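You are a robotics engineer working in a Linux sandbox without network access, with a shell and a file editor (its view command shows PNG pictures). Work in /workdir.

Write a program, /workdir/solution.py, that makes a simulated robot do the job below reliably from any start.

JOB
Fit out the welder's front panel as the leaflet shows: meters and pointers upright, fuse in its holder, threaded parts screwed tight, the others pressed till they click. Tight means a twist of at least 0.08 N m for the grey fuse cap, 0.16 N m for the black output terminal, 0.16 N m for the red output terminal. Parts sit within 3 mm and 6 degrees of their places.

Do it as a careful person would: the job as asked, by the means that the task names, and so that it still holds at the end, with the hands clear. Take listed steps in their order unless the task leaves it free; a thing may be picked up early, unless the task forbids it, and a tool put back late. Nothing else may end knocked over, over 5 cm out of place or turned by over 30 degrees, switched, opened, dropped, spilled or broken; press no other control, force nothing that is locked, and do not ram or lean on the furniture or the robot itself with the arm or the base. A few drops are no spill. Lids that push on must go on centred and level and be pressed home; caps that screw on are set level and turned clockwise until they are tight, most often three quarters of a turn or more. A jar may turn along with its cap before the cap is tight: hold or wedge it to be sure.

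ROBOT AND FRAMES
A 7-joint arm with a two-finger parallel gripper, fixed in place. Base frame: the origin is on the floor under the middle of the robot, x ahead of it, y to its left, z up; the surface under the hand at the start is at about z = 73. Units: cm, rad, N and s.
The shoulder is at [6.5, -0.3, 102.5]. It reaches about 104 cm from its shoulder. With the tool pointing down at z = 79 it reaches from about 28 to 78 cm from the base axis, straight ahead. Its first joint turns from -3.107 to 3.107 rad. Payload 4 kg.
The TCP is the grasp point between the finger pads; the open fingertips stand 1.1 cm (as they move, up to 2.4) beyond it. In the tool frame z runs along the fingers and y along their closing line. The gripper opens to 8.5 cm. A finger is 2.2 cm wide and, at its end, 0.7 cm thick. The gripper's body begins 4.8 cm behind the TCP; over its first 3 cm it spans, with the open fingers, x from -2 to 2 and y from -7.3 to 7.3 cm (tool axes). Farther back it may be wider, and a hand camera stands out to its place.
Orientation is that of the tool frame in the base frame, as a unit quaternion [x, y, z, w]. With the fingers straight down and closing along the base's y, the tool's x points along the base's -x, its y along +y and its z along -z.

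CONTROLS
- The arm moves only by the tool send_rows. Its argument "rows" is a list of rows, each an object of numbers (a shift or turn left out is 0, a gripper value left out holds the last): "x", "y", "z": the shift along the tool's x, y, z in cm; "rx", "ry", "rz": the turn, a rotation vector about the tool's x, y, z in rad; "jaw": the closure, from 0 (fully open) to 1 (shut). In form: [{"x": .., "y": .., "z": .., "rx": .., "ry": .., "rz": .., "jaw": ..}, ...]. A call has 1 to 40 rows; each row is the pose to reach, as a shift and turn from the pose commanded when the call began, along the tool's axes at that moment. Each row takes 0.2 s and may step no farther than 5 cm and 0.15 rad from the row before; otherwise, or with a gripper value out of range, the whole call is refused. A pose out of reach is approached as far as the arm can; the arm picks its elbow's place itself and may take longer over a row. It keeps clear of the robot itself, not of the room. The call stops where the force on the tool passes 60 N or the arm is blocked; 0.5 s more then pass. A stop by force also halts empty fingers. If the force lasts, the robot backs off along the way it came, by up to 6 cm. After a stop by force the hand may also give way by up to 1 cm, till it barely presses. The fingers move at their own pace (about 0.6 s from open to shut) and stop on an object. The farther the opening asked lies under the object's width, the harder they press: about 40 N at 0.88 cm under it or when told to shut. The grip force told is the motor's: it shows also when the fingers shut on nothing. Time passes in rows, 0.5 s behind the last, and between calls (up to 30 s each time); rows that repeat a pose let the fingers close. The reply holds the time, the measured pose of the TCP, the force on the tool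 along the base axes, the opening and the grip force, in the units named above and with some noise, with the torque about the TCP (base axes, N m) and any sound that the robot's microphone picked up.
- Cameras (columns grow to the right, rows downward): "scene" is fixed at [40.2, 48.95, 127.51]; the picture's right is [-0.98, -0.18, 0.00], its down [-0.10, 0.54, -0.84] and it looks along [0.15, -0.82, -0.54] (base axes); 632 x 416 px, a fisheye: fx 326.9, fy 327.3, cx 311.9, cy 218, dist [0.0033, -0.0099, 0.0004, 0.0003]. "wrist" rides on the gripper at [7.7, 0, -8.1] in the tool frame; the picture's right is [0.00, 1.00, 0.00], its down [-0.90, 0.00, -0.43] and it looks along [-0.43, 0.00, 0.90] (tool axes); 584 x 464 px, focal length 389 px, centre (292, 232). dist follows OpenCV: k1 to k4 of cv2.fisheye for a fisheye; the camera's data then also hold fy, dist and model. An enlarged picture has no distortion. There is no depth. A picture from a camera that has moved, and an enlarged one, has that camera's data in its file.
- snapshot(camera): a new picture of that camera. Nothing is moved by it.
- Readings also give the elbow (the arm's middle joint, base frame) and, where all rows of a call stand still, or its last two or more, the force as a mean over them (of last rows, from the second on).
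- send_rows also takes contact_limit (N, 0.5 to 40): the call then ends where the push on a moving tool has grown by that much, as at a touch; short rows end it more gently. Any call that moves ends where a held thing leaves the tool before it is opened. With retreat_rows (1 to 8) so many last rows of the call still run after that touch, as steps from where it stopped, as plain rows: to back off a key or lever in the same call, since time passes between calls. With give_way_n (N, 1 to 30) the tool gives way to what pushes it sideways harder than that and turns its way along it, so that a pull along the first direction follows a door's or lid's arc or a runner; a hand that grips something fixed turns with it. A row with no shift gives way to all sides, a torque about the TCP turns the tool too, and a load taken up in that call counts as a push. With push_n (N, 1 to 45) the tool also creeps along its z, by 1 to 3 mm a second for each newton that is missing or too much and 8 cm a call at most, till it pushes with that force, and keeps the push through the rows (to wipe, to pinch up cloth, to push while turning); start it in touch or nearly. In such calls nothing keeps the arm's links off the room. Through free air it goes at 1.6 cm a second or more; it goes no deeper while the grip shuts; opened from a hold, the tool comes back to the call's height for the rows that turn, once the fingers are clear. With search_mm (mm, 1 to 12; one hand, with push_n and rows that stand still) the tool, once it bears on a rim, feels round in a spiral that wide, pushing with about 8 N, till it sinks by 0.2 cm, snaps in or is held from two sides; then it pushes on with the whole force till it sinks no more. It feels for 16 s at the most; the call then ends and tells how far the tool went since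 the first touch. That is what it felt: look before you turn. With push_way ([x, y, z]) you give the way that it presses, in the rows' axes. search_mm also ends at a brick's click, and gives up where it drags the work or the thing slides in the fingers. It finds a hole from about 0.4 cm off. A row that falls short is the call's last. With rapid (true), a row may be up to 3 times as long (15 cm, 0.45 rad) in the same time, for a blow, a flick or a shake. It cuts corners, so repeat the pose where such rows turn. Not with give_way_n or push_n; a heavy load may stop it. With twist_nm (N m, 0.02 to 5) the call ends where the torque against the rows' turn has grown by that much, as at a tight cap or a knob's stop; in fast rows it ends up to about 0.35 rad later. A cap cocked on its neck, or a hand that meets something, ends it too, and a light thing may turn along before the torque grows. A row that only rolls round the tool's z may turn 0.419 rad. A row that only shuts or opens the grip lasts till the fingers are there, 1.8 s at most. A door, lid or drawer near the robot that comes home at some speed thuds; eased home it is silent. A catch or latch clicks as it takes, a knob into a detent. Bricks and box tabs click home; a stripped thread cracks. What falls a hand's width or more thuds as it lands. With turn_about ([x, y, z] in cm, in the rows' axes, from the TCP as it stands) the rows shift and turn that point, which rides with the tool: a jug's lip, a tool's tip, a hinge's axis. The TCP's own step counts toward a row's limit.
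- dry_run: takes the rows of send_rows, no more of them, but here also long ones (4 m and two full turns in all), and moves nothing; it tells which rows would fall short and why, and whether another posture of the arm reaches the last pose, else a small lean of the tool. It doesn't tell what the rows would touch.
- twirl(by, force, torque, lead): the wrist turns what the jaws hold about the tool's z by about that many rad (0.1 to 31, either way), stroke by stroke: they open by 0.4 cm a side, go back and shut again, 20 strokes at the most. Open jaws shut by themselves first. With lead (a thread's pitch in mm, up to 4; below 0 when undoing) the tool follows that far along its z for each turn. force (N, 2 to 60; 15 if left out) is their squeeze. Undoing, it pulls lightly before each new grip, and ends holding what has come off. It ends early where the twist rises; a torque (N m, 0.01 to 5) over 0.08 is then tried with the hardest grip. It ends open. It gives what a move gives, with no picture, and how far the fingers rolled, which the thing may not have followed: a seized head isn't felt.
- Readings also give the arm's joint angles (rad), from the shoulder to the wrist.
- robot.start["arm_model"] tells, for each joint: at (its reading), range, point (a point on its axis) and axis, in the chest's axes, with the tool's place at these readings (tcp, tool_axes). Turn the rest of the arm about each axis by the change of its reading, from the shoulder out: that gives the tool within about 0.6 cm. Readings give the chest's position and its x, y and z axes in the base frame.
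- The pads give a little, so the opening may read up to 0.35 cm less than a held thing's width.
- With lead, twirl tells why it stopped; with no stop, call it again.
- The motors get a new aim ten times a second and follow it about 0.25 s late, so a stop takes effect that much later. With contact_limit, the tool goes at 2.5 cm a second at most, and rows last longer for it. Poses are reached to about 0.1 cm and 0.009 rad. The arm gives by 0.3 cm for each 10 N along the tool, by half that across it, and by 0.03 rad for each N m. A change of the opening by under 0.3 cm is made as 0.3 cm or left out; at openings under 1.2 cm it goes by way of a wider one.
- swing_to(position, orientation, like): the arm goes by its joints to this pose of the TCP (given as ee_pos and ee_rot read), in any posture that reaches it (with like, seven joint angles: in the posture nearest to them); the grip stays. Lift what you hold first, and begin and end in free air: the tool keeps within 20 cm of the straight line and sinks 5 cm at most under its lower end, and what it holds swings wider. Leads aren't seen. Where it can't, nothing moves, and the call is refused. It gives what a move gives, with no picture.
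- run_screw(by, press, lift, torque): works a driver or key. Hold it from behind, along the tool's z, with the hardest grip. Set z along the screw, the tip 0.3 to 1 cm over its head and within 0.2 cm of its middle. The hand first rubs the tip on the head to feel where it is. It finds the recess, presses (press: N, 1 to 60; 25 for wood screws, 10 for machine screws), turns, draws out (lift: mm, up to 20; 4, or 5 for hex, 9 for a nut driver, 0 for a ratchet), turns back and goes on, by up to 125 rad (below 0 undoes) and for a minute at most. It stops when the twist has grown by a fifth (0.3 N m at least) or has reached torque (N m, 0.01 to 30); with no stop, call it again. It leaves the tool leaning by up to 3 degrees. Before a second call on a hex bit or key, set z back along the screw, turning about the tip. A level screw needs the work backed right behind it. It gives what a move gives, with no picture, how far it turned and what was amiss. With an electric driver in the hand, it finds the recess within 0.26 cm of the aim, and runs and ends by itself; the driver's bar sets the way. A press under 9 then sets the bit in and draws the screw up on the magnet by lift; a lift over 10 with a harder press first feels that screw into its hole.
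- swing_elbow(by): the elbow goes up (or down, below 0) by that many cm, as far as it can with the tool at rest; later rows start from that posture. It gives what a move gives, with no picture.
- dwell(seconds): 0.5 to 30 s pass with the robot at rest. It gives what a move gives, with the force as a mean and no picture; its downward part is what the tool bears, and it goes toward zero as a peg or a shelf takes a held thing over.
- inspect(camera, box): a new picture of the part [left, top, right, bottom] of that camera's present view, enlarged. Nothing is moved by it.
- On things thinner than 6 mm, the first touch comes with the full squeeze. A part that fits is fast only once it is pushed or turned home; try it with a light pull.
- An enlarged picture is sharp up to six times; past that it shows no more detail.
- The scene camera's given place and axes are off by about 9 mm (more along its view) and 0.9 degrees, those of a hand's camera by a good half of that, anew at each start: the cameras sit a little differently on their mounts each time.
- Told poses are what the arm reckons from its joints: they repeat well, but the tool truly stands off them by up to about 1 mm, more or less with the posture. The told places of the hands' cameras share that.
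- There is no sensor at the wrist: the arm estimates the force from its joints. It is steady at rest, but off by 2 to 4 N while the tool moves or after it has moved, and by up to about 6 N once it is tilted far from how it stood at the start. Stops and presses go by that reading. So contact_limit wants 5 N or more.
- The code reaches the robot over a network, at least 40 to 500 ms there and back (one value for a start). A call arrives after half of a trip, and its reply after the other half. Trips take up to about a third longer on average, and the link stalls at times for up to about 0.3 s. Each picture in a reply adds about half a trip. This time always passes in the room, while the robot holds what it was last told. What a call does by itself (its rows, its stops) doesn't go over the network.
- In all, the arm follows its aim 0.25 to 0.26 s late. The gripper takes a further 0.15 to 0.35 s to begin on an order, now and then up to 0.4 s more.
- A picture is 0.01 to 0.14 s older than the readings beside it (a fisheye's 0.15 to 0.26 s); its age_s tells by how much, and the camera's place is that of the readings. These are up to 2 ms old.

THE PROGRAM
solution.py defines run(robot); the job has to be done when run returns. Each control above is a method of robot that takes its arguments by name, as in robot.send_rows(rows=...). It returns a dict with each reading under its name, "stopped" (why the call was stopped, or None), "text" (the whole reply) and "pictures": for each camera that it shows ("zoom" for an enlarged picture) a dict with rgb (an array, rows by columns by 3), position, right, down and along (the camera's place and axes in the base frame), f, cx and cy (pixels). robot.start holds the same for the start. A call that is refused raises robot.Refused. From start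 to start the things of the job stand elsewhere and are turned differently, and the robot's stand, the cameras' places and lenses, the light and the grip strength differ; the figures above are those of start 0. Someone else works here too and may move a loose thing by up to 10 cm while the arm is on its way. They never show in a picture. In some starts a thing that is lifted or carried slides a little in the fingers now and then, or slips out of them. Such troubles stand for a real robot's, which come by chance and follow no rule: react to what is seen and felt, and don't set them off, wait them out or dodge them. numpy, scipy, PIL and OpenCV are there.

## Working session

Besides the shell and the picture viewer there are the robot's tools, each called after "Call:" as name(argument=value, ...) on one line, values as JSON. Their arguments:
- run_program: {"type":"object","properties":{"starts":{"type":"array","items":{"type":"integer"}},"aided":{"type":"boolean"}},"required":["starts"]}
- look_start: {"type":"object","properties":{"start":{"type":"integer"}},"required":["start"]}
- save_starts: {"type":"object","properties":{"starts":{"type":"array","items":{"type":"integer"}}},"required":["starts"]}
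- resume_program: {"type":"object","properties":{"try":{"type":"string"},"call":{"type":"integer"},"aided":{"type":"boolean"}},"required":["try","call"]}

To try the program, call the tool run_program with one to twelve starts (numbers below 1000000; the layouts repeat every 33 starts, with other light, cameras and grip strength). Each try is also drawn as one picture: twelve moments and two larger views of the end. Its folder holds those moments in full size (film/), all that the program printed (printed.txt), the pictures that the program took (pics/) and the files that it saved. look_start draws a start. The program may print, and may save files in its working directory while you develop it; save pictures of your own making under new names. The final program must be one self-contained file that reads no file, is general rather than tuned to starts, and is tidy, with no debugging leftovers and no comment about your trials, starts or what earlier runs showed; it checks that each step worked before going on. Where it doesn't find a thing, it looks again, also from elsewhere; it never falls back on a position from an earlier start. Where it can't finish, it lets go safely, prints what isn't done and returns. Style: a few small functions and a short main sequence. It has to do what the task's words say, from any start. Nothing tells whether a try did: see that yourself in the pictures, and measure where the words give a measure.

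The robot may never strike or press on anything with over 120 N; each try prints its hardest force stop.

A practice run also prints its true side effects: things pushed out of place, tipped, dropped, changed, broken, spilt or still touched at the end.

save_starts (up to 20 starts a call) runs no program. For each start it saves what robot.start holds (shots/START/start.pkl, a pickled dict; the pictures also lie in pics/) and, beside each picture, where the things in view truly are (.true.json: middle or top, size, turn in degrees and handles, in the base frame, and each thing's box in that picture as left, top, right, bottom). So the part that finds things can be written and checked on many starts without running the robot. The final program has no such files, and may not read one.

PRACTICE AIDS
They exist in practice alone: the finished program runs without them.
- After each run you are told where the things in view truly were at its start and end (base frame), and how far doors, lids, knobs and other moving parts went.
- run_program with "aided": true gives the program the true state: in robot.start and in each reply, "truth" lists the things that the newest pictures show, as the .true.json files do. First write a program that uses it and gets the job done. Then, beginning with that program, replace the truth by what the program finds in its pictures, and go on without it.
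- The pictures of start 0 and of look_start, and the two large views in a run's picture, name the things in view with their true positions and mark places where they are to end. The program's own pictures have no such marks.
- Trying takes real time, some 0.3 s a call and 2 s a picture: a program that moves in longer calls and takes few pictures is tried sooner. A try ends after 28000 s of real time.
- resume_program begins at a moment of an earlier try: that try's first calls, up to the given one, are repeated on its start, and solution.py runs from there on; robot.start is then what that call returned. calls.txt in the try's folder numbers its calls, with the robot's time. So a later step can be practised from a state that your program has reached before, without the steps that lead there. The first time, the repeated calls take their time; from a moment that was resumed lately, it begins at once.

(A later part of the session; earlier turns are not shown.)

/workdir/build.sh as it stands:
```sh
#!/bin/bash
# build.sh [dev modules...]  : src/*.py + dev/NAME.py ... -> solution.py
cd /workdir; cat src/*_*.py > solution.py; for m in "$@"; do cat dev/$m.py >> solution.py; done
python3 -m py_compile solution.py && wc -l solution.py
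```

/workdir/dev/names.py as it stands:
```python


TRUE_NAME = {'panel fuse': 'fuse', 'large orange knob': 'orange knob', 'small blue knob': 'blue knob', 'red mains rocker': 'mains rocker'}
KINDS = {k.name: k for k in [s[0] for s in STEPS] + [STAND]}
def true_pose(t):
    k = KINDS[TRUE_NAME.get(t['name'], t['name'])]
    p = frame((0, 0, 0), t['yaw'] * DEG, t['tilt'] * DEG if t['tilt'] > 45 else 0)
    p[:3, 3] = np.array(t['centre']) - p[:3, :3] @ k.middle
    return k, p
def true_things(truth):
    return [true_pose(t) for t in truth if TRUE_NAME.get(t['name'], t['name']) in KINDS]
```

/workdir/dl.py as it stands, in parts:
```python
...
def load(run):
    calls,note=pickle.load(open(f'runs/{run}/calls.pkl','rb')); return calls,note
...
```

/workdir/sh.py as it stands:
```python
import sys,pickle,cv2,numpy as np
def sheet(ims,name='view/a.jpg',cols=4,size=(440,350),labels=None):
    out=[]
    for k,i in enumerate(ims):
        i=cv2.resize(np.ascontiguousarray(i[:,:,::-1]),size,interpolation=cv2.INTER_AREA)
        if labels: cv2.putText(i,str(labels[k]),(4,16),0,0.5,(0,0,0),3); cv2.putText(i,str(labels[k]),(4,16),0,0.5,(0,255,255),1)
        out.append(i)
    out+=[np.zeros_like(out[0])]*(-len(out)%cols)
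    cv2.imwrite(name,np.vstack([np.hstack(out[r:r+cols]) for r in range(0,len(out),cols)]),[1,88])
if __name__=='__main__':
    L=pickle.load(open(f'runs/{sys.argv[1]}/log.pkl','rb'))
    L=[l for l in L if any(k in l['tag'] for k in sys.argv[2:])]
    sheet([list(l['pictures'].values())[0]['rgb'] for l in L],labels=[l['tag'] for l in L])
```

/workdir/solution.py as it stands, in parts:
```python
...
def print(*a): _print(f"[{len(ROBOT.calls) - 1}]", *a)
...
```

Call:
run_program(starts=[102,119,103,129,130,131,132,133,134,136,137,138], aided=true)

```text
start 102: the program ran to its end; ended at 1085 s after 428 calls; force stops 0; side effects: none; picture: runs/037_start102/film.png
truly, at the start (base frame, cm): panel fuse middle [68.7, -31.1, 74.9], turned 2.0 degrees; square ammeter middle [75.8, -23.1, 74.5], turned 36.0 degrees; round voltmeter middle [28.6, -48.9, 74.5], turned 67.0 degrees; green pilot light middle [39.2, -56.3, 74.1], turned -176.0 degrees; yellow pilot light middle [75.3, -6.6, 74.1], turned -57.0 degrees; red pilot light middle [66.6, -7.0, 74.1], turned -113.0 degrees; large orange knob middle [39.2, -44.7, 74.0], turned -36.0 degrees; small blue knob middle [29.9, -22.6, 74.0], turned -23.0 degrees; small blue knob middle [23.6, -29.7, 74.0], turned -160.0 degrees; red mains rocker middle [72.6, -14.2, 74.5], turned 76.0 degrees; remote receptacle middle [63.3, -14.0, 74.3], turned -27.0 degrees; grey fuse cap middle [19.0, -33.7, 74.3], turned 95.0 degrees; black output terminal middle [35.8, -12.2, 74.6], turned -178.0 degrees; red output terminal middle [29.7, -38.0, 74.6], turned 67.0 degrees; fuse stand middle [52.7, -6.7, 73.8], turned -135.0 degrees
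truly, at the end (base frame, cm): square ammeter middle [57.8, -33.6, 76.7], turned -135.0 degrees; round voltmeter middle [51.3, -40.2, 76.7], turned -134.0 degrees; green pilot light middle [54.5, -30.3, 77.2], turned 139.0 degrees; yellow pilot light middle [51.2, -33.5, 77.2], turned 144.0 degrees; red pilot light middle [47.9, -36.8, 77.2], turned 138.0 degrees; large orange knob middle [47.2, -29.5, 78.2], turned -135.0 degrees; small blue knob middle [42.4, -34.4, 78.2], turned -135.0 degrees; small blue knob middle [52.0, -24.7, 78.2], turned -135.0 degrees; red mains rocker middle [48.2, -21.5, 76.9], turned -135.0 degrees; remote receptacle middle [39.2, -30.5, 76.9], turned -28.0 degrees; grey fuse cap middle [43.6, -25.9, 78.3], turned 95.0 degrees; black output terminal middle [43.8, -19.0, 77.0], turned -178.0 degrees; red output terminal middle [36.7, -26.1, 77.0], turned 33.0 degrees; panel leaflet middle [64.6, -59.1, 86.3], turned -134.0 degrees
[177] square ammeter: it slipped out of the fingers
[350] mains rocker: it sits badly in the fingers
[428] real 749 cpu 121

start 119: the program ran to its end; ended at 1069 s after 394 calls; force stops 0; side effects: none; picture: runs/037_start119/film.png
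truly, at the start (base frame, cm): panel fuse middle [66.3, 12.5, 74.9], turned 13.0 degrees; square ammeter middle [58.5, 24.9, 74.5], turned 146.0 degrees; round voltmeter middle [61.0, -30.6, 74.5], turned 129.0 degrees; green pilot light middle [53.1, -23.5, 74.1], turned 70.0 degrees; yellow pilot light middle [63.8, 17.4, 74.1], turned -180.0 degrees; red pilot light middle [42.0, 29.0, 74.1], turned 148.0 degrees; large orange knob middle [59.1, -16.1, 74.0], turned -164.0 degrees; small blue knob middle [34.4, -23.9, 74.0], turned -76.0 degrees; small blue knob middle [51.2, -18.7, 74.0], turned -64.0 degrees; red mains rocker middle [43.9, 38.6, 74.5], turned -143.0 degrees; remote receptacle middle [70.1, 21.3, 74.3], turned -17.0 degrees; grey fuse cap middle [34.5, -16.0, 74.3], turned -174.0 degrees; black output terminal middle [31.2, 5.8, 74.6], turned 178.0 degrees; red output terminal middle [42.5, -18.0, 74.6], turned 40.0 degrees; fuse stand middle [37.0, 22.5, 73.8], turned -90.0 degrees
truly, at the end (base frame, cm): square ammeter middle [59.7, 7.1, 76.7], turned -91.0 degrees; round voltmeter middle [59.7, -2.1, 76.7], turned -89.0 degrees; green pilot light middle [54.9, 7.1, 77.2], turned -146.0 degrees; yellow pilot light middle [54.9, 2.5, 77.2], turned -163.0 degrees; red pilot light middle [54.9, -2.1, 77.2], turned 164.0 degrees; large orange knob middle [49.3, 2.5, 78.2], turned -90.0 degrees; small blue knob middle [49.3, 9.3, 78.2], turned -90.0 degrees; small blue knob middle [49.3, -4.3, 78.2], turned -90.0 degrees; red mains rocker middle [44.3, 8.9, 76.9], turned -90.0 degrees; remote receptacle middle [44.3, -3.9, 76.9], turned -32.0 degrees; grey fuse cap middle [44.1, 2.5, 78.3], turned -175.0 degrees; black output terminal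 middle [39.4, 7.5, 77.0], turned -122.0 degrees; red output terminal middle [39.4, -2.5, 77.0], turned 40.0 degrees; panel leaflet middle [78.6, -6.6, 86.3], turned -89.0 degrees; fuse stand middle [37.0, 22.5, 73.8], turned -90.0 degrees
[394] real 691 cpu 90

start 103: the program ran to its end; ended at 1067 s after 375 calls; force stops 0; side effects: none; picture: runs/037_start103/film.png
truly, at the start (base frame, cm): panel fuse middle [51.7, 27.8, 74.9], turned 78.0 degrees; square ammeter middle [58.5, 39.5, 74.5], turned 4.0 degrees; round voltmeter middle [51.9, -2.6, 74.5], turned -85.0 degrees; green pilot light middle [75.4, -15.6, 74.1], turned -131.0 degrees; yellow pilot light middle [81.1, 45.0, 74.1], turned 157.0 degrees; red pilot light middle [49.0, 48.2, 74.1], turned -39.0 degrees; large orange knob middle [52.8, -10.4, 74.0], turned 80.0 degrees; small blue knob middle [62.0, -15.2, 74.0], turned -46.0 degrees; small blue knob middle [41.8, 13.3, 74.0], turned -62.0 degrees; red mains rocker middle [60.9, 31.1, 74.5], turned -48.0 degrees; remote receptacle middle [55.1, 31.7, 74.3], turned -77.0 degrees; grey fuse cap middle [47.1, -9.3, 74.3], turned 145.0 degrees; black output terminal middle [49.8, 42.5, 74.6], turned -171.0 degrees; red output terminal middle [60.0, -6.0, 74.6], turned -137.0 degrees; fuse stand middle [47.0, 32.5, 73.8], turned -90.0 degrees
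truly, at the end (base frame, cm): square ammeter middle [69.7, 17.1, 76.7], turned -90.0 degrees; round voltmeter middle [69.7, 7.9, 76.7], turned -89.0 degrees; green pilot light middle [64.9, 17.1, 77.2], turned -176.0 degrees; yellow pilot light middle [64.9, 12.5, 77.2], turned -156.0 degrees; red pilot light middle [64.9, 7.9, 77.2], turned 178.0 degrees; large orange knob middle [59.3, 12.5, 78.2], turned -90.0 degrees; small blue knob middle [59.3, 19.3, 78.2], turned -89.0 degrees; small blue knob middle [59.3, 5.7, 78.2], turned -90.0 degrees; red mains rocker middle [54.3, 18.9, 76.9], turned -89.0 degrees; remote receptacle middle [54.3, 6.1, 76.9], turned -77.0 degrees; grey fuse cap middle [54.1, 12.5, 78.3], turned 144.0 degrees; black output terminal middle [49.4, 17.5, 77.0], turned -171.0 degrees; red output terminal middle [49.4, 7.5, 77.0], turned -152.0 degrees; fuse stand middle [47.0, 32.5, 73.8], turned -90.0 degrees; panel leaflet middle [93.1, 9.0, 86.3], turned -103.0 degrees
[151] round voltmeter: it does not show between the fingers
[375] real 662 cpu 93

start 129: the program ran to its end; ended at 1065 s after 436 calls; force stops 0; side effects: none; picture: runs/037_start129/film.png
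truly, at the start (base frame, cm): panel fuse middle [62.5, 28.0, 74.9], turned -170.0 degrees; square ammeter middle [57.5, 42.5, 74.5], turned -140.0 degrees; round voltmeter middle [73.5, -6.5, 74.5], turned -118.0 degrees; green pilot light middle [65.3, -9.2, 74.1], turned 89.0 degrees; yellow pilot light middle [47.3, 42.0, 74.1], turned 60.0 degrees; red pilot light middle [74.5, 29.8, 74.1], turned -72.0 degrees; large orange knob middle [48.1, -8.3, 74.0], turned -121.0 degrees; small blue knob middle [44.8, -18.6, 74.0], turned 151.0 degrees; small blue knob middle [45.2, -2.2, 74.0], turned -19.0 degrees; red mains rocker middle [63.0, 52.0, 74.5], turned -164.0 degrees; remote receptacle middle [76.5, 51.1, 74.3], turned 31.0 degrees; grey fuse cap middle [59.9, -16.7, 74.3], turned -38.0 degrees; black output terminal middle [40.4, 18.1, 74.6], turned 115.0 degrees; red output terminal middle [58.1, -6.7, 74.6], turned 50.0 degrees; fuse stand middle [47.0, 32.5, 73.8], turned -90.0 degrees
truly, at the end (base frame, cm): square ammeter middle [69.7, 17.1, 76.7], turned -90.0 degrees; round voltmeter middle [69.7, 7.9, 76.7], turned -90.0 degrees; green pilot light middle [64.9, 17.1, 77.2], turned -159.0 degrees; yellow pilot light middle [64.9, 12.5, 77.2], turned -104.0 degrees; red pilot light middle [64.9, 7.9, 77.2], turned -154.0 degrees; large orange knob middle [59.3, 12.5, 78.2], turned -90.0 degrees; small blue knob middle [59.3, 19.3, 78.2], turned -91.0 degrees; small blue knob middle [59.3, 5.7, 78.2], turned -90.0 degrees; red mains rocker middle [54.3, 18.9, 76.9], turned -90.0 degrees; remote receptacle middle [54.3, 6.1, 76.9], turned 14.0 degrees; grey fuse cap middle [54.1, 12.5, 78.3], turned -39.0 degrees; black output terminal middle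 [49.4, 17.5, 77.0], turned 100.0 degrees; red output terminal middle [49.4, 7.5, 77.0], turned 95.0 degrees; panel leaflet middle [89.7, 3.6, 86.3], turned -93.0 degrees; fuse stand middle [47.0, 32.5, 73.8], turned -90.0 degrees
[175] green pilot light: it does not show between the fingers
[436] real 716 cpu 102

start 130: the program ran to its end; ended at 898 s after 374 calls; force stops 0; side effects: none; picture: runs/037_start130/film.png
truly, at the start (base frame, cm): panel fuse middle [35.9, 23.8, 74.9], turned 162.0 degrees; square ammeter middle [60.7, 26.5, 74.5], turned 75.0 degrees; round voltmeter middle [41.5, -18.4, 74.5], turned -107.0 degrees; green pilot light middle [50.5, -14.3, 74.1], turned -130.0 degrees; red pilot light middle [69.1, 34.2, 74.1], turned -166.0 degrees; large orange knob middle [35.7, 0.2, 74.0], turned 101.0 degrees; small blue knob middle [37.1, -27.5, 74.0], turned -119.0 degrees; small blue knob middle [42.9, -11.7, 74.0], turned 30.0 degrees; red mains rocker middle [74.2, 22.0, 74.5], turned -153.0 degrees; remote receptacle middle [37.2, 14.2, 74.3], turned 46.0 degrees; grey fuse cap middle [34.2, -15.3, 74.3], turned 92.0 degrees; black output terminal middle [49.8, 21.9, 74.6], turned -177.0 degrees; red output terminal middle [58.5, -19.7, 74.6], turned 61.0 degrees
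truly, at the end (base frame, cm): square ammeter middle [64.7, 7.1, 76.7], turned -90.0 degrees; round voltmeter middle [64.7, -2.1, 76.7], turned -89.0 degrees; green pilot light middle [59.9, 7.1, 77.2], turned 174.0 degrees; yellow pilot light middle [59.9, 2.5, 77.2], turned -169.0 degrees; red pilot light middle [59.9, -2.1, 77.2], turned -160.0 degrees; large orange knob middle [54.3, 2.5, 78.2], turned -90.0 degrees; small blue knob middle [54.3, 9.3, 78.2], turned -90.0 degrees; small blue knob middle [54.3, -4.3, 78.2], turned -90.0 degrees; red mains rocker middle [49.3, 8.9, 76.9], turned -90.0 degrees; remote receptacle middle [49.3, -3.9, 76.9], turned 46.0 degrees; grey fuse cap middle [49.1, 2.5, 78.3], turned 93.0 degrees; black output terminal middle [44.4, 7.5, 77.0], turned 168.0 degrees; red output terminal middle [44.4, -2.5, 77.0], turned 45.0 degrees; fuse stand middle [42.0, 22.5, 73.8], turned -90.0 degrees; panel leaflet middle [89.3, -4.5, 86.3], turned -92.0 degrees
[374] real 608 cpu 88

start 131: the program ran to its end; ended at 1077 s after 433 calls; force stops 0; side effects: none; picture: runs/037_start131/film.png
truly, at the start (base frame, cm): panel fuse middle [41.5, 4.2, 74.9], turned 128.0 degrees; square ammeter middle [57.5, 43.0, 74.5], turned 157.0 degrees; round voltmeter middle [55.2, -5.3, 74.5], turned -83.0 degrees; green pilot light middle [59.0, -11.9, 74.1], turned -76.0 degrees; yellow pilot light middle [66.9, 43.3, 74.1], turned 25.0 degrees; red pilot light middle [72.6, 44.7, 74.1], turned 5.0 degrees; large orange knob middle [63.8, -1.1, 74.0], turned -154.0 degrees; small blue knob middle [43.9, -11.2, 74.0], turned 66.0 degrees; small blue knob middle [68.9, -9.9, 74.0], turned -157.0 degrees; red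 mains rocker middle [43.8, 30.3, 74.5], turned 162.0 degrees; grey fuse cap middle [43.6, -2.9, 74.3], turned 143.0 degrees; black output terminal middle [74.9, 51.3, 74.6], turned 89.0 degrees; red output terminal middle [42.3, 23.7, 74.6], turned -131.0 degrees
truly, at the end (base frame, cm): square ammeter middle [69.7, 22.1, 76.7], turned -90.0 degrees; round voltmeter middle [69.7, 12.9, 76.7], turned -90.0 degrees; green pilot light middle [64.9, 22.1, 77.2], turned 170.0 degrees; yellow pilot light middle [64.9, 17.5, 77.2], turned -132.0 degrees; red pilot light middle [64.9, 12.9, 77.2], turned 171.0 degrees; large orange knob middle [59.3, 17.5, 78.2], turned -90.0 degrees; small blue knob middle [59.3, 10.7, 78.2], turned -90.0 degrees; small blue knob middle [59.3, 24.3, 78.2], turned -90.0 degrees; red mains rocker middle [54.3, 23.9, 76.9], turned -90.0 degrees; remote receptacle middle [54.3, 11.1, 76.9], turned -99.0 degrees; grey fuse cap middle [54.1, 17.5, 78.3], turned 143.0 degrees; black output terminal middle [49.4, 22.5, 77.0], turned 150.0 degrees; red output terminal middle [49.4, 12.5, 77.0], turned -71.0 degrees; panel leaflet middle [91.3, 6.2, 86.3], turned -93.0 degrees; fuse stand middle [47.0, 37.5, 73.8], turned -90.0 degrees
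[198] green pilot light: it does not show between the fingers
[354] mains rocker: it sits badly in the fingers
[433] real 717 cpu 102

start 132: the program ran to its end; ended at 972 s after 409 calls; force stops 0; side effects: none; picture: runs/037_start132/film.png
truly, at the start (base frame, cm): panel fuse middle [31.5, 3.6, 74.9], turned -153.0 degrees; square ammeter middle [50.1, 43.7, 74.5], turned -155.0 degrees; round voltmeter middle [50.9, -6.0, 74.5], turned -25.0 degrees; green pilot light middle [33.4, -11.6, 74.1], turned 49.0 degrees; yellow pilot light middle [46.1, 30.1, 74.1], turned 85.0 degrees; red pilot light middle [32.0, 37.9, 74.1], turned 169.0 degrees; large orange knob middle [40.5, -14.2, 74.0], turned 166.0 degrees; small blue knob middle [34.3, -2.7, 74.0], turned 161.0 degrees; small blue knob middle [40.1, -6.9, 74.0], turned 20.0 degrees; red mains rocker middle [43.4, 52.6, 74.5], turned -163.0 degrees; remote receptacle middle [50.7, 27.7, 74.3], turned 118.0 degrees; grey fuse cap middle [49.7, -13.1, 74.3], turned 118.0 degrees; black output terminal middle [60.1, 53.0, 74.6], turned -54.0 degrees; red output terminal middle [32.5, 15.0, 74.6], turned 35.0 degrees; fuse stand middle [37.0, 32.5, 73.8], turned -90.0 degrees
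truly, at the end (base frame, cm): square ammeter middle [59.7, 17.1, 76.7], turned -89.0 degrees; round voltmeter middle [59.7, 7.9, 76.7], turned -90.0 degrees; green pilot light middle [54.9, 17.1, 77.2], turned -167.0 degrees; yellow pilot light middle [54.9, 12.5, 77.2], turned -180.0 degrees; red pilot light middle [54.9, 7.9, 77.2], turned -180.0 degrees; large orange knob middle [49.3, 12.5, 78.2], turned -90.0 degrees; small blue knob middle [49.3, 19.3, 78.2], turned -90.0 degrees; small blue knob middle [49.3, 5.7, 78.2], turned -90.0 degrees; red mains rocker middle [44.3, 18.9, 76.9], turned -90.0 degrees; remote receptacle middle [44.3, 6.1, 76.9], turned 44.0 degrees; grey fuse cap middle [44.1, 12.5, 78.3], turned 109.0 degrees; black output terminal middle [39.4, 17.5, 77.0], turned 23.0 degrees; red output terminal middle [39.4, 7.5, 77.0], turned 95.0 degrees; fuse stand middle [37.0, 32.5, 73.8], turned -90.0 degrees; panel leaflet middle [81.9, 12.4, 86.3], turned -106.0 degrees
[67] grey fuse cap: the hand did not get through
[186] square ammeter: it slipped out of the fingers
[409] real 685 cpu 96

start 133: the program ran to its end; ended at 1049 s after 437 calls; force stops 0; side effects: none; picture: runs/037_start133/film.png
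truly, at the start (base frame, cm): panel fuse middle [64.6, 23.1, 74.9], turned -175.0 degrees; square ammeter middle [61.6, 32.7, 74.5], turned -7.0 degrees; round voltmeter middle [57.9, -21.2, 74.5], turned 111.0 degrees; green pilot light middle [68.7, -21.6, 74.1], turned -83.0 degrees; yellow pilot light middle [36.6, 15.2, 74.1], turned 62.0 degrees; red pilot light middle [48.8, 22.3, 74.1], turned -12.0 degrees; large orange knob middle [60.1, -28.4, 74.0], turned -7.0 degrees; small blue knob middle [45.1, -29.1, 74.0], turned 144.0 degrees; small blue knob middle [37.1, -26.3, 74.0], turned 46.0 degrees; red mains rocker middle [73.3, 19.6, 74.5], turned 158.0 degrees; remote receptacle middle [58.9, 15.6, 74.3], turned 139.0 degrees; grey fuse cap middle [40.0, -14.0, 74.3], turned 166.0 degrees; black output terminal middle [70.2, 37.0, 74.6], turned -111.0 degrees; red output terminal middle [46.9, -17.2, 74.6], turned 82.0 degrees; fuse stand middle [42.0, 22.5, 73.8], turned -90.0 degrees
truly, at the end (base frame, cm): square ammeter middle [64.7, 7.1, 76.7], turned -91.0 degrees; round voltmeter middle [64.7, -2.1, 76.7], turned -89.0 degrees; yellow pilot light middle [59.9, 2.5, 77.2], turned 167.0 degrees; red pilot light middle [59.9, -2.1, 77.2], turned 168.0 degrees; large orange knob middle [54.3, 2.5, 78.2], turned -90.0 degrees; small blue knob middle [54.3, 9.3, 78.2], turned -91.0 degrees; small blue knob middle [54.3, -4.3, 78.2], turned -90.0 degrees; red mains rocker middle [49.3, 8.9, 76.9], turned -90.0 degrees; remote receptacle middle [49.3, -3.9, 76.9], turned -159.0 degrees; grey fuse cap middle [49.1, 2.5, 78.3], turned 166.0 degrees; black output terminal middle [44.4, 7.5, 77.0], turned -21.0 degrees; red output terminal middle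 [44.4, -2.5, 77.0], turned 170.0 degrees; fuse stand middle [42.0, 22.5, 73.8], turned -90.0 degrees; panel leaflet middle [88.1, -6.9, 86.3], turned -103.0 degrees
[134] red output terminal: it slipped out of the fingers
[215] round voltmeter: it does not show between the fingers
[437] real 722 cpu 108

start 134: the program ran to its end; ended at 1041 s after 430 calls; force stops 0; side effects: none; picture: runs/037_start134/film.png
truly, at the start (base frame, cm): panel fuse middle [51.4, 28.6, 74.9], turned 11.0 degrees; square ammeter middle [51.7, 39.2, 74.5], turned -61.0 degrees; round voltmeter middle [52.2, -17.9, 74.5], turned 62.0 degrees; green pilot light middle [63.1, -16.6, 74.1], turned 64.0 degrees; yellow pilot light middle [71.4, 46.9, 74.1], turned -70.0 degrees; red pilot light middle [60.3, 26.6, 74.1], turned 25.0 degrees; large orange knob middle [61.8, -8.9, 74.0], turned -94.0 degrees; small blue knob middle [44.2, -13.1, 74.0], turned 150.0 degrees; small blue knob middle [39.8, -18.6, 74.0], turned -77.0 degrees; red mains rocker middle [37.4, 8.4, 74.5], turned -114.0 degrees; remote receptacle middle [53.4, 52.6, 74.3], turned -31.0 degrees; grey fuse cap middle [50.5, -9.9, 74.3], turned -51.0 degrees; black output terminal middle [67.6, 34.0, 74.6], turned 103.0 degrees; red output terminal middle [51.6, -2.5, 74.6], turned -168.0 degrees; fuse stand middle [42.0, 32.5, 73.8], turned -90.0 degrees
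truly, at the end (base frame, cm): square ammeter middle [64.7, 17.1, 76.7], turned -90.0 degrees; round voltmeter middle [64.7, 7.9, 76.7], turned -90.0 degrees; green pilot light middle [59.9, 17.1, 77.2], turned 176.0 degrees; yellow pilot light middle [59.9, 12.5, 77.2], turned -102.0 degrees; red pilot light middle [59.9, 7.9, 77.2], turned 114.0 degrees; large orange knob middle [54.3, 12.5, 78.2], turned -90.0 degrees; small blue knob middle [54.3, 19.3, 78.2], turned -90.0 degrees; small blue knob middle [54.3, 5.7, 78.2], turned -90.0 degrees; red mains rocker middle [49.3, 18.9, 76.9], turned -90.0 degrees; remote receptacle middle [49.3, 6.1, 76.9], turned -31.0 degrees; grey fuse cap middle [49.1, 12.5, 78.3], turned -74.0 degrees; black output terminal middle [44.4, 17.5, 77.0], turned 156.0 degrees; red output terminal middle [44.4, 7.5, 77.0], turned -168.0 degrees; panel leaflet middle [86.8, 2.4, 86.3], turned -80.0 degrees; fuse stand middle [42.0, 32.5, 73.8], turned -90.0 degrees
[91] black output terminal: it does not show between the fingers
[430] real 718 cpu 107

start 136: the program ran to its end; ended at 941 s after 382 calls; force stops 0; side effects: none; picture: runs/037_start136/film.png
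truly, at the start (base frame, cm): panel fuse middle [51.7, 27.8, 74.9], turned 78.0 degrees; square ammeter middle [58.5, 39.5, 74.5], turned 4.0 degrees; round voltmeter middle [51.9, -2.6, 74.5], turned -85.0 degrees; green pilot light middle [75.4, -15.6, 74.1], turned -131.0 degrees; yellow pilot light middle [81.1, 45.0, 74.1], turned 157.0 degrees; red pilot light middle [49.0, 48.2, 74.1], turned -39.0 degrees; large orange knob middle [52.8, -10.4, 74.0], turned 80.0 degrees; small blue knob middle [62.0, -15.2, 74.0], turned -46.0 degrees; small blue knob middle [41.8, 13.3, 74.0], turned -62.0 degrees; red mains rocker middle [60.9, 31.1, 74.5], turned -48.0 degrees; remote receptacle middle [55.1, 31.7, 74.3], turned -77.0 degrees; grey fuse cap middle [47.1, -9.3, 74.3], turned 145.0 degrees; black output terminal middle [49.8, 42.5, 74.6], turned -171.0 degrees; red output terminal middle [60.0, -6.0, 74.6], turned -137.0 degrees; fuse stand middle [47.0, 32.5, 73.8], turned -90.0 degrees
truly, at the end (base frame, cm): square ammeter middle [69.7, 17.1, 76.7], turned -90.0 degrees; round voltmeter middle [69.7, 7.9, 76.7], turned -89.0 degrees; green pilot light middle [64.9, 17.1, 77.2], turned -177.0 degrees; yellow pilot light middle [64.9, 12.5, 77.2], turned -156.0 degrees; red pilot light middle [64.9, 7.9, 77.2], turned -168.0 degrees; large orange knob middle [59.3, 12.5, 78.2], turned -90.0 degrees; small blue knob middle [59.3, 19.3, 78.2], turned -90.0 degrees; small blue knob middle [59.3, 5.7, 78.2], turned -90.0 degrees; red mains rocker middle [54.3, 18.9, 76.9], turned -90.0 degrees; remote receptacle middle [54.3, 6.1, 76.9], turned -77.0 degrees; grey fuse cap middle [54.1, 12.5, 78.3], turned 144.0 degrees; black output terminal middle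 [49.4, 17.5, 77.0], turned -171.0 degrees; red output terminal middle [49.4, 7.5, 77.0], turned -153.0 degrees; fuse stand middle [47.0, 32.5, 73.8], turned -90.0 degrees; panel leaflet middle [93.1, 9.0, 86.3], turned -103.0 degrees
[258] red pilot light: it does not show between the fingers
[382] real 655 cpu 93

start 137: the program ran to its end; ended at 1236 s after 423 calls; force stops 0; side effects: none; picture: runs/037_start137/film.png
truly, at the start (base frame, cm): panel fuse middle [38.1, 42.9, 74.9], turned 46.0 degrees; square ammeter middle [20.2, 56.2, 74.5], turned -4.0 degrees; round voltmeter middle [69.1, 22.9, 74.5], turned 77.0 degrees; green pilot light middle [73.9, 12.2, 74.1], turned 179.0 degrees; yellow pilot light middle [29.5, 39.1, 74.1], turned -17.0 degrees; red pilot light middle [32.6, 22.0, 74.1], turned 158.0 degrees; large orange knob middle [53.1, 12.6, 74.0], turned -118.0 degrees; small blue knob middle [37.8, 14.2, 74.0], turned -93.0 degrees; small blue knob middle [66.8, 13.8, 74.0], turned 150.0 degrees; red mains rocker middle [24.3, 45.2, 74.5], turned 122.0 degrees; remote receptacle middle [20.4, 42.3, 74.3], turned -141.0 degrees; grey fuse cap middle [60.5, 17.2, 74.3], turned -109.0 degrees; black output terminal middle [42.5, 63.2, 74.6], turned -79.0 degrees; red output terminal middle [58.7, 7.9, 74.6], turned -83.0 degrees; fuse stand middle [24.4, 35.0, 73.8], turned -45.0 degrees
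truly, at the end (base frame, cm): square ammeter middle [51.3, 40.2, 76.7], turned -45.0 degrees; round voltmeter middle [57.8, 33.7, 76.7], turned -45.0 degrees; green pilot light middle [47.9, 36.8, 77.2], turned -168.0 degrees; yellow pilot light middle [51.2, 33.5, 77.2], turned 79.0 degrees; red pilot light middle [54.4, 30.3, 77.2], turned -130.0 degrees; large orange knob middle [47.2, 29.6, 78.2], turned -45.0 degrees; small blue knob middle [52.0, 24.8, 78.2], turned -46.0 degrees; small blue knob middle [42.4, 34.4, 78.2], turned -45.0 degrees; red mains rocker middle [39.2, 30.6, 76.9], turned -44.0 degrees; remote receptacle middle [48.2, 21.5, 76.9], turned -140.0 degrees; grey fuse cap middle [43.5, 25.9, 78.3], turned -108.0 degrees; black output terminal middle [36.7, 26.1, 77.0], turned 12.0 degrees; red output terminal middle [43.8, 19.0, 77.0], turned -83.0 degrees; panel leaflet middle [72.6, 45.2, 86.3], turned -51.0 degrees; fuse stand middle [24.4, 35.0, 73.8], turned -45.0 degrees
[253] yellow pilot light: it does not show between the fingers
[423] real 757 cpu 102

start 138: the program ran to its end; ended at 1177 s after 425 calls; force stops 0; side effects: none; picture: runs/037_start138/film.png
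truly, at the start (base frame, cm): panel fuse middle [48.2, 24.0, 74.9], turned 120.0 degrees; square ammeter middle [70.4, 38.2, 74.5], turned 73.0 degrees; round voltmeter middle [67.8, -9.6, 74.5], turned 158.0 degrees; green pilot light middle [61.4, 0.2, 74.1], turned -155.0 degrees; yellow pilot light middle [80.8, 35.5, 74.1], turned 116.0 degrees; red pilot light middle [64.1, 31.3, 74.1], turned -62.0 degrees; large orange knob middle [53.5, -6.5, 74.0], turned -92.0 degrees; small blue knob middle [53.9, 0.4, 74.0], turned 79.0 degrees; small blue knob middle [69.0, 3.2, 74.0], turned 129.0 degrees; red mains rocker middle [54.8, 47.9, 74.5], turned 157.0 degrees; remote receptacle middle [59.3, 37.0, 74.3], turned 129.0 degrees; grey fuse cap middle [45.0, 9.4, 74.3], turned 107.0 degrees; black output terminal middle [46.4, 17.5, 74.6], turned 106.0 degrees; red output terminal middle [48.3, 3.4, 74.6], turned 102.0 degrees
truly, at the end (base frame, cm): square ammeter middle [74.7, 22.1, 76.7], turned -90.0 degrees; round voltmeter middle [74.7, 12.9, 76.7], turned -89.0 degrees; green pilot light middle [69.9, 22.1, 77.2], turned -143.0 degrees; yellow pilot light middle [69.9, 17.5, 77.2], turned -98.0 degrees; red pilot light middle [69.9, 12.9, 77.2], turned -135.0 degrees; large orange knob middle [64.3, 17.5, 78.2], turned -90.0 degrees; small blue knob middle [64.3, 10.7, 78.2], turned -90.0 degrees; small blue knob middle [64.3, 24.3, 78.2], turned -91.0 degrees; red mains rocker middle [59.3, 23.9, 76.9], turned -90.0 degrees; remote receptacle middle [59.3, 11.1, 76.9], turned 114.0 degrees; grey fuse cap middle [59.1, 17.5, 78.3], turned 108.0 degrees; black output terminal middle [54.4, 22.5, 77.0], turned 91.0 degrees; red output terminal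 middle [54.4, 12.5, 77.0], turned 147.0 degrees; fuse stand middle [52.0, 37.5, 73.8], turned -90.0 degrees; panel leaflet middle [97.2, 7.3, 86.3], turned -94.0 degrees
[425] real 731 cpu 101
```

```bash
cd /workdir && export OMP_NUM_THREADS=1 && cp solution.py sol_037.py && cat > t54.py <<'EOF'
"per run: snaps per part, nip-up readings"
from dl import *
import sys,collections
for d in sorted(glob.glob(f'runs/{sys.argv[1]}_start*')):
    run=d[5:]
    calls,note=load(run)
    snaps=collections.OrderedDict(); nip=collections.OrderedDict(); other=[]
    for i,c in enumerate(calls):
        r=c[2]; name=c[3].split('|')[0]
        if 'push_n' in c[1] and c[1]['push_n']>1:
            snaps.setdefault(name,[]).append(('S' if 'search_mm' in c[1] else 'P')+('!' if 'snap' in r['text'] else '-'))
        if 'is_fast' in c[3]: snaps.setdefault(name,[]).append('F')
        if c[0]=='twirl': base=r['moment'][2]; nip[name]=[]
        if 'nip_up' in c[3] and 'set_gap' not in c[3]:
            y=[t['yaw'] for t in r.get('truth',[]) if t['name']==name]
            nip[name].append((round(r['moment'][2]-base,2),y[0] if y else None))
        for l in r.get('text','').split('\n'):
            if 'heard' in l and 'snap' not in l: other.append((i,name,l))
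    print(run,{k[:9]:''.join(v) for k,v in snaps.items() if ''.join(v) not in ('S!','S!S!')},sum(''.join(v).count('!') for v in snaps.values()),other)
    for k,v in nip.items(): print('    ',k[:9],[m for m,_ in v],[y for _,y in v][:1]+[y for _,y in v][-3:])
EOF
python3 t54.py 037
```

```text
037_start102 {'square am': 'S-P!FF'} 10 []
     grey fuse [0.05, 0.04, 0.06, 0.11, 0.11, 0.09, 0.06, 0.16, 0.22, 0.27, 0.3, 0.32, 0.21] [98.0, 95.0, 95.0, 95.0]
     black out [0.24, 0.38, 0.56] [-178.0, -178.0, -178.0, -178.0]
     red outpu [0.35, 0.44, 0.7] [34.0, 34.0, 33.0, 33.0]
037_start103 {} 10 []
     grey fuse [-0.01, 0.07, 0.1, 0.17, 0.25, 0.38, 0.39] [146.0, 144.0, 144.0, 144.0]
     black out [0.24, 0.28, 0.32, 0.54] [-169.0, -170.0, -171.0, -171.0]
     red outpu [0.31, 0.61] [-152.0, -152.0, -152.0]
037_start119 {'square am': 'S-P!'} 10 []
     grey fuse [0.16, 0.16, 0.2, 0.23, 0.3, 0.36, 0.35, 0.4] [-173.0, -175.0, -175.0, -175.0]
     black out [0.23, 0.38, 0.4, 0.49] [-121.0, -122.0, -122.0, -122.0]
     red outpu [0.29, 0.37, 0.56] [39.0, 39.0, 39.0, 39.0]
037_start129 {} 10 []
     grey fuse [0.07, 0.09, 0.1, 0.04, 0.21, 0.17, 0.23, 0.24, 0.27, 0.32, 0.19, 0.31, 0.28] [-37.0, -39.0, -39.0, -39.0]
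     black out [0.28, 0.19, 0.27, 0.47] [101.0, 101.0, 100.0, 100.0]
     red outpu [0.29, 0.3, 0.51] [96.0, 96.0, 96.0, 95.0]
037_start130 {'red outpu': 'S-'} 10 []
     grey fuse [0.12, 0.22, 0.41] [93.0, 93.0, 93.0, 93.0]
     black out [0.23, 0.49] [169.0, 169.0, 168.0]
     red outpu [0.24, 0.61] [45.0, 45.0, 45.0]
037_start131 {'mains roc': 'S-P!'} 10 []
     grey fuse [0.01, 0.07, 0.13, 0.21, 0.23, 0.32, 0.16, 0.32, 0.27, 0.3, 0.29, 0.36, 0.24] [143.0, 143.0, 143.0, 143.0]
     black out [0.23, 0.3, 0.25, 0.29, 0.35, 0.31, 0.4, 0.43, 0.37, 0.28, 0.34, 0.39, 0.51] [153.0, 150.0, 150.0, 150.0]
     red outpu [0.46] [-71.0, -71.0]
037_start132 {'fuse': 'S-', 'black out': 'S-'} 10 []
     grey fuse [-0.03, 0.11, 0.22, 0.22, 0.23, 0.22, 0.2, 0.11, 0.13, 0.3, 0.1, 0.25, 0.39] [110.0, 109.0, 109.0, 109.0]
     black out [0.25, 0.1, 0.15, 0.25, 0.29, 0.39, 0.43, 0.49] [25.0, 23.0, 23.0, 23.0]
     red outpu [0.25, 0.41, 0.59] [96.0, 96.0, 95.0, 95.0]
037_start133 {'square am': 'S-P!'} 10 []
     grey fuse [0.09, 0.03, 0.07, 0.05, 0.05, 0.12, 0.13, 0.11, 0.15, 0.29, 0.34, 0.16, 0.29] [169.0, 166.0, 166.0, 166.0]
     black out [0.41, 0.54] [-22.0, -22.0, -22.0]
     red outpu [0.27, 0.27, 0.49] [170.0, 170.0, 170.0, 169.0]
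037_start134 {} 10 []
     grey fuse [0.05, 0.24, 0.23, 0.06, 0.14, 0.17, 0.25, 0.29, 0.21, 0.2, 0.2, 0.32, 0.35] [-73.0, -74.0, -74.0, -74.0]
     black out [0.4, 0.45, 0.27, 0.51] [158.0, 157.0, 156.0, 156.0]
     red outpu [0.2, 0.09, 0.34, 0.22, 0.26, 0.3, 0.37, 0.34, 0.46, 0.47] [-167.0, -168.0, -168.0, -168.0]
037_start136 {'red outpu': 'S-'} 10 []
     grey fuse [0.12, 0.07, 0.08, 0.08, 0.16, 0.08, 0.12, -0.04, 0.09, -0.02, 0.2, 0.12, 0.18] [146.0, 144.0, 144.0, 144.0]
     black out [0.25, 0.17, 0.35, 0.69] [-169.0, -170.0, -171.0, -171.0]
     red outpu [0.28, 0.7] [-153.0, -153.0, -153.0]
037_start137 {'black out': 'S-', 'mains roc': 'S-P!'} 10 []
     grey fuse [0.11, 0.14, 0.13, 0.04, 0.18, 0.03, 0.17, 0.16, 0.04, 0.13, 0.04, 0.04, 0.17] [-105.0, -108.0, -108.0, -108.0]
     black out [0.25, 0.18, 0.34, 0.49] [14.0, 12.0, 12.0, 12.0]
     red outpu [0.26, 0.32, 0.34, 0.36, 0.38, 0.48] [-80.0, -82.0, -83.0, -83.0]
037_start138 {'black out': 'S-'} 10 []
     grey fuse [0.14, 0.08, 0.14, 0.12, 0.34, 0.23, 0.19, 0.35, 0.23, 0.31, 0.21, 0.11, 0.15] [111.0, 107.0, 107.0, 107.0]
     black out [0.24, 0.31, 0.38, 0.62] [93.0, 92.0, 91.0, 91.0]
     red outpu [0.26, 0.32, 0.21, 0.3, 0.37, 0.4, 0.31, 0.26, 0.29, 0.33, 0.37, 0.43, 0.51] [149.0, 147.0, 147.0, 147.0]
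```

```bash
cd /workdir && export OMP_NUM_THREADS=1 && python3 tr.py 037_start132 55 80 | cut -c1-220; python3 - <<'EOF'
from dl import *
calls,note=load('037_start133')
for i,c in enumerate(calls):
    t=[t for t in c[2].get('truth',[]) if 'green' in t['name']]
    if t: last=(i,t[0]['centre'],t[0]['tilt'])
print(last,len(calls))
EOF
```

```text
55 set_gap t108 [57.91 -12.63 78.05] y-14 t0 g1.01 Fz0  T[58.1 -12.6 74.9] 104 1 
56 lift t110 [57.84 -12.63 85.28] y-14 t0 g1.01 Fz-1  T[58.1 -12.7 82.1] 104 1 
57 line_up t113 [43.96 12.49 85.19] y-0 t0 g1.01 Fz0  T[44.2 12.5 82.0] 117 1 
59 line_up t114 [44.0 12.53 85.28] y-0 t0 g1.01 Fz0  T[44.2 12.6 82.1] 117 1 
60 insert t116 [43.99 12.45 83.19] y-0 t0 g1.01 Fz2  T[44.2 12.5 80.0] 117 0 
61 ease_in t117 [43.91 12.47 82.66] y-0 t0 g1.01 Fz1 stop 5: the force on the tool chan T[44.2 12.5 79.5] 117 0 
62 wait t118 [43.97 12.48 82.64] y-0 t0 g1.01 Fz1  T[44.2 12.5 79.5] 117 1 
63 press t137 [43.77 12.4 80.35] y2 t2 g1.01 Fz8 went: [-0.2 -0.08 -0.1] T[44.0 12.5 77.3] 123 1 
64 set_gap t138 [43.77 12.39 80.35] y2 t2 g1.80 Fz-0  T[44.1 12.5 77.3] 123 0 
65 let_go t140 [43.32 12.38 87.92] y1 t2 g1.80 Fz-1  T[44.1 12.5 77.3] 123 0 
   grip [ 49.44 -13.11  76.41] [45.  0.] 2.5 None
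67 aim_at t142 [48.88 -13.17 83.98] y44 t-0 g8.47 Fz-0  T[49.7 -13.1 74.3] 118 0 
68 straighten t144 [48.9 -13.1 99.05] y44 t-0 g8.47 Fz1  T[49.7 -13.1 74.3] 118 0 
69 straighten t145 [51.92 -14.09 108.04] y44 t0 g8.47 Fz0  T[49.7 -13.1 74.3] 118 0 
70 straighten t149 [51.9 -14.1 108.03] y-17 t0 g8.52 Fz0  T[49.7 -13.1 74.3] 118 0 
   grip [ 49.44 -13.11  76.41] [-60.   0.] 2.5 None
71 aim_at t151 [49.36 -13.1 84.37] y-60 t-0 g8.52 Fz1  T[49.7 -13.1 74.3] 118 0 
   grip [ 49.47 -13.08  76.41] [-60.   0.] 2.5 None
73 take t153 [49.5 -13.07 81.36] y-60 t-0 g4.15 Fz-0  T[49.7 -13.1 74.3] 118 0 
74 take t156 [49.41 -13.16 76.39] y-60 t-0 g4.15 Fz0  T[49.7 -13.1 74.3] 118 0 
76 set_gap t157 [49.43 -13.11 76.4] y-60 t-0 g2.47 Fz0  T[49.6 -13.2 74.3] 118 0 
77 lift t159 [49.46 -13.1 83.65] y-60 t-0 g2.47 Fz-0  T[49.6 -13.2 81.6] 118 0 
78 line_up t161 [43.97 12.41 83.44] y-60 t0 g2.45 Fz1  T[44.1 12.4 81.4] 109 0 
80 line_up t163 [44.0 12.51 83.5] y-60 t0 g2.45 Fz1  T[44.1 12.5 81.4] 109 0 
(437, [59.9, 7.1, 77.2], 0) 438
```

```bash
cd /workdir && ./build.sh && awk 'length>120' solution.py | wc -l && cat src/c_view.py src/d_panel.py
```

```text
1497 solution.py
0


# ---------------------------------------------------------------- pictures

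class View:
    """A picture of the wrist camera, placed by the tool's pose and the camera's corrected mount."""

    def __init__(self, picture, error):
        self.picture, self.rgb, self.tool = picture, picture["rgb"], picture["tool"]
        self.pose = nudged(self.tool @ picture["mount"], error)
        self.eye = self.pose[:3, 3]
        self.focus = picture["f"] * (1 + error[6])
        self.centre = np.array([picture["cx"], picture["cy"]]) - 0.5

    def project(self, points):
        seen = (points - self.eye) @ self.pose[:3, :3]
        return seen[..., :2] / np.maximum(seen[..., 2:], 0.1) * self.focus + self.centre

    def depth(self, points):
        return (points - self.eye) @ self.pose[:3, 2]

    def rays(self, pixels):
        flat = (np.asarray(pixels, float) - self.centre) / self.focus
        return np.concatenate([flat, np.ones_like(flat[..., :1])], -1) @ self.pose[:3, :3].T

    def on_level(self, pixels, z):
        rays = self.rays(pixels)
        return self.eye + rays * (z - self.eye[2]) / np.minimum(rays[..., 2:], -1e-3)

    def cover(self, image, corners, value):
        """Paints a convex solid into the image, as far as it lies before the camera."""
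        depth = self.depth(corners) - 1
        front = depth > 0
        share = depth[front, None] / (depth[front, None] - depth[~front])
        cuts = corners[front, None] + share[..., None] * (corners[~front] - corners[front, None])
        shown = np.vstack([corners[front], cuts.reshape(-1, 3)])
        return fill(image, self.project(shown), value) if front.any() else image

    def blank(self, value=0):
        return np.full(self.rgb.shape[:2], value, np.uint8)

    def inside(self, pixels, margin=0):
        return ((pixels >= margin) & (pixels <= np.array(self.rgb.shape[1::-1]) - 1 - margin)).all(-1)


def fill(image, pixels, value, line=cv2.LINE_8):
    return cv2.fillConvexPoly(image, cv2.convexHull(np.rint(pixels * 16).astype(np.int32)), value, line, 4)


def sample(image, pixels, border=cv2.BORDER_CONSTANT):
    """The image's values at a two-dimensional array of pixel places."""
    return cv2.remap(image, pixels.astype(np.float32), None, cv2.INTER_LINEAR, borderMode=border)


def grid(half_x, half_y, step):
    x, y = np.meshgrid(np.arange(-round(half_x / step), round(half_x / step) + 1) * step,
                       np.arange(-round(half_y / step), round(half_y / step) + 1) * step)
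    return np.dstack([x, y, 0 * x])


# ---------------------------------------------------------------- the panel

BENCH_Z, PANEL_RISE = 73.0, 4.0
# The white print on the panel: middle of the ink (x to the right, y up) and half its size.
WORDS = [(0.02, 12.66, 5.05, 0.4), (-4.57, 2.665, 1.15, 0.25), (-0.06, 2.675, 0.75, 0.25),
         (4.5, 2.66, 1.15, 0.25), (-6.8, -2.985, 1.95, 0.25), (-0.04, -3.665, 1.55, 0.25),
         (6.76, -2.96, 1.95, 0.25), (-6.43, -8.045, 1.1, 0.25), (0.0, -8.325, 0.9, 0.25),
         (6.32, -8.125, 1.35, 0.25), (-1.925, -10.71, 0.45, 0.2), (1.875, -11.0, 0.5, 0.5)]
TICKS = [(x + r * np.sin(a), -1.2 + r * np.cos(a), 0.15, 0.15)
         for x, r in ((-6.8, 1.672), (0.0, 2.365), (6.8, 1.672)) for a in np.arange(-120, 121, 30) * DEG]
MARKS = np.array(WORDS + TICKS)


def spot_panel(view, yaws):
    """The panel's rough pose in a picture, from the pattern of its print. It may seem nearer or farther than it is."""
    cells = grid(9, 13.5, 0.25)
    pattern = sum((np.abs(cells[..., :2] - m[:2]) <= m[2:]).all(-1) * (1.0 if m[2] > 0.2 else 0.5) for m in MARKS)
    pattern = cv2.GaussianBlur(pattern.astype(np.float32), (0, 0), 0.8)
    ink = cv2.morphologyEx(view.rgb.min(2), cv2.MORPH_TOPHAT, np.ones((9, 9), np.uint8))
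    ink = cv2.GaussianBlur(np.sqrt(ink, dtype=np.float32), (0, 0), 1.0)
    area, best = grid(42, 42, 0.25), (0.0, None)
    for yaw, nearer in product(yaws, (0, -2, 2)):
        points = apply(frame(view.on_level(view.centre, BENCH_Z + PANEL_RISE + nearer), yaw), area)
        seen = sample(ink, view.project(points))
        seen[::2, ::2] += 0.5
        _, score, _, (x, y) = cv2.minMaxLoc(cv2.matchTemplate(seen, pattern, cv2.TM_CCOEFF_NORMED))
        if score > best[0]:
            best = (score, frame(points[y + pattern.shape[0] // 2, x + pattern.shape[1] // 2], yaw))
    return best[1]


def read_marks(view, panel):
    """The marks that show clearly near where they are expected: their panel points and pixels."""
    grey, points, pixels = view.rgb.mean(2, dtype=np.float32), [], []
    for x, y, half_x, half_y in MARKS:
        cells = grid(half_x + 0.28, half_y + 0.28, 0.03) + [x, y, 0]
        places = view.project(apply(panel, cells))
        patch = sample(grey, places)
        rim = np.r_[patch[0], patch[-1], patch[:, 0], patch[:, -1]]
        patch, rim = patch - np.median(rim), rim - np.median(rim)
        if view.inside(places).all() and patch.max() > max(20, 3 * np.percentile(np.abs(rim), 97)):
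            ink = np.clip(patch - 0.2 * patch.max(), 0, None)
            points.append([x, y, 0])
            pixels.append(view.project(apply(panel, np.tensordot(ink, cells, 2) / ink.sum())))
    return np.reshape(points, (-1, 3)), np.reshape(pixels, (-1, 2))


def match_panel(view, panel):
    """The panel's pose fitted to its marks in one picture, with those marks; None if too few agree."""
    for _ in range(3):
        points, pixels = read_marks(view, panel)
        if len(points) < 10:
            return None
        fit, good = cv2.estimateAffinePartial2D(points[:, :2].copy(), view.on_level(pixels, panel[2, 3])[:, :2].copy(),
                                                ransacReprojThreshold=0.15)
        middle = view.eye + (np.r_[fit[:, 2], panel[2, 3]] - view.eye) / np.linalg.norm(fit[:, 0])
        panel, good = frame(middle, heading(fit[:, 0])), good.ravel() > 0
    return (panel, points[good], pixels[good]) if good.sum() >= max(10, 0.7 * len(good)) else None


def find_panel(view, yaws):
    rough = spot_panel(view, yaws)
    return None if rough is None else match_panel(view, rough)


def calibrate(sightings):
    """The camera's mounting error and the panel's pose that explain all sightings together."""
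    seen = sightings[0][1]
    first = frame((*seen[:2, 3], BENCH_Z + PANEL_RISE), heading(seen[:3, 0]))

    def misses(x):
        panel = nudged(first, np.r_[x[7:10], 0, 0, x[10]])
        errors = [(View(view.picture, x[:7]).project(apply(panel, points)) - pixels).ravel()
                  for view, _, points, pixels in sightings]
        return np.concatenate(errors + [x[:7] / [1, 1, 1, 0.02, 0.02, 0.02, 0.001], x[9:10] / 0.05])

    x = least_squares(misses, np.zeros(11), loss="soft_l1", f_scale=0.5, x_scale="jac").x
    return x[:7], nudged(first, np.r_[x[7:10], 0, 0, x[10]])
```

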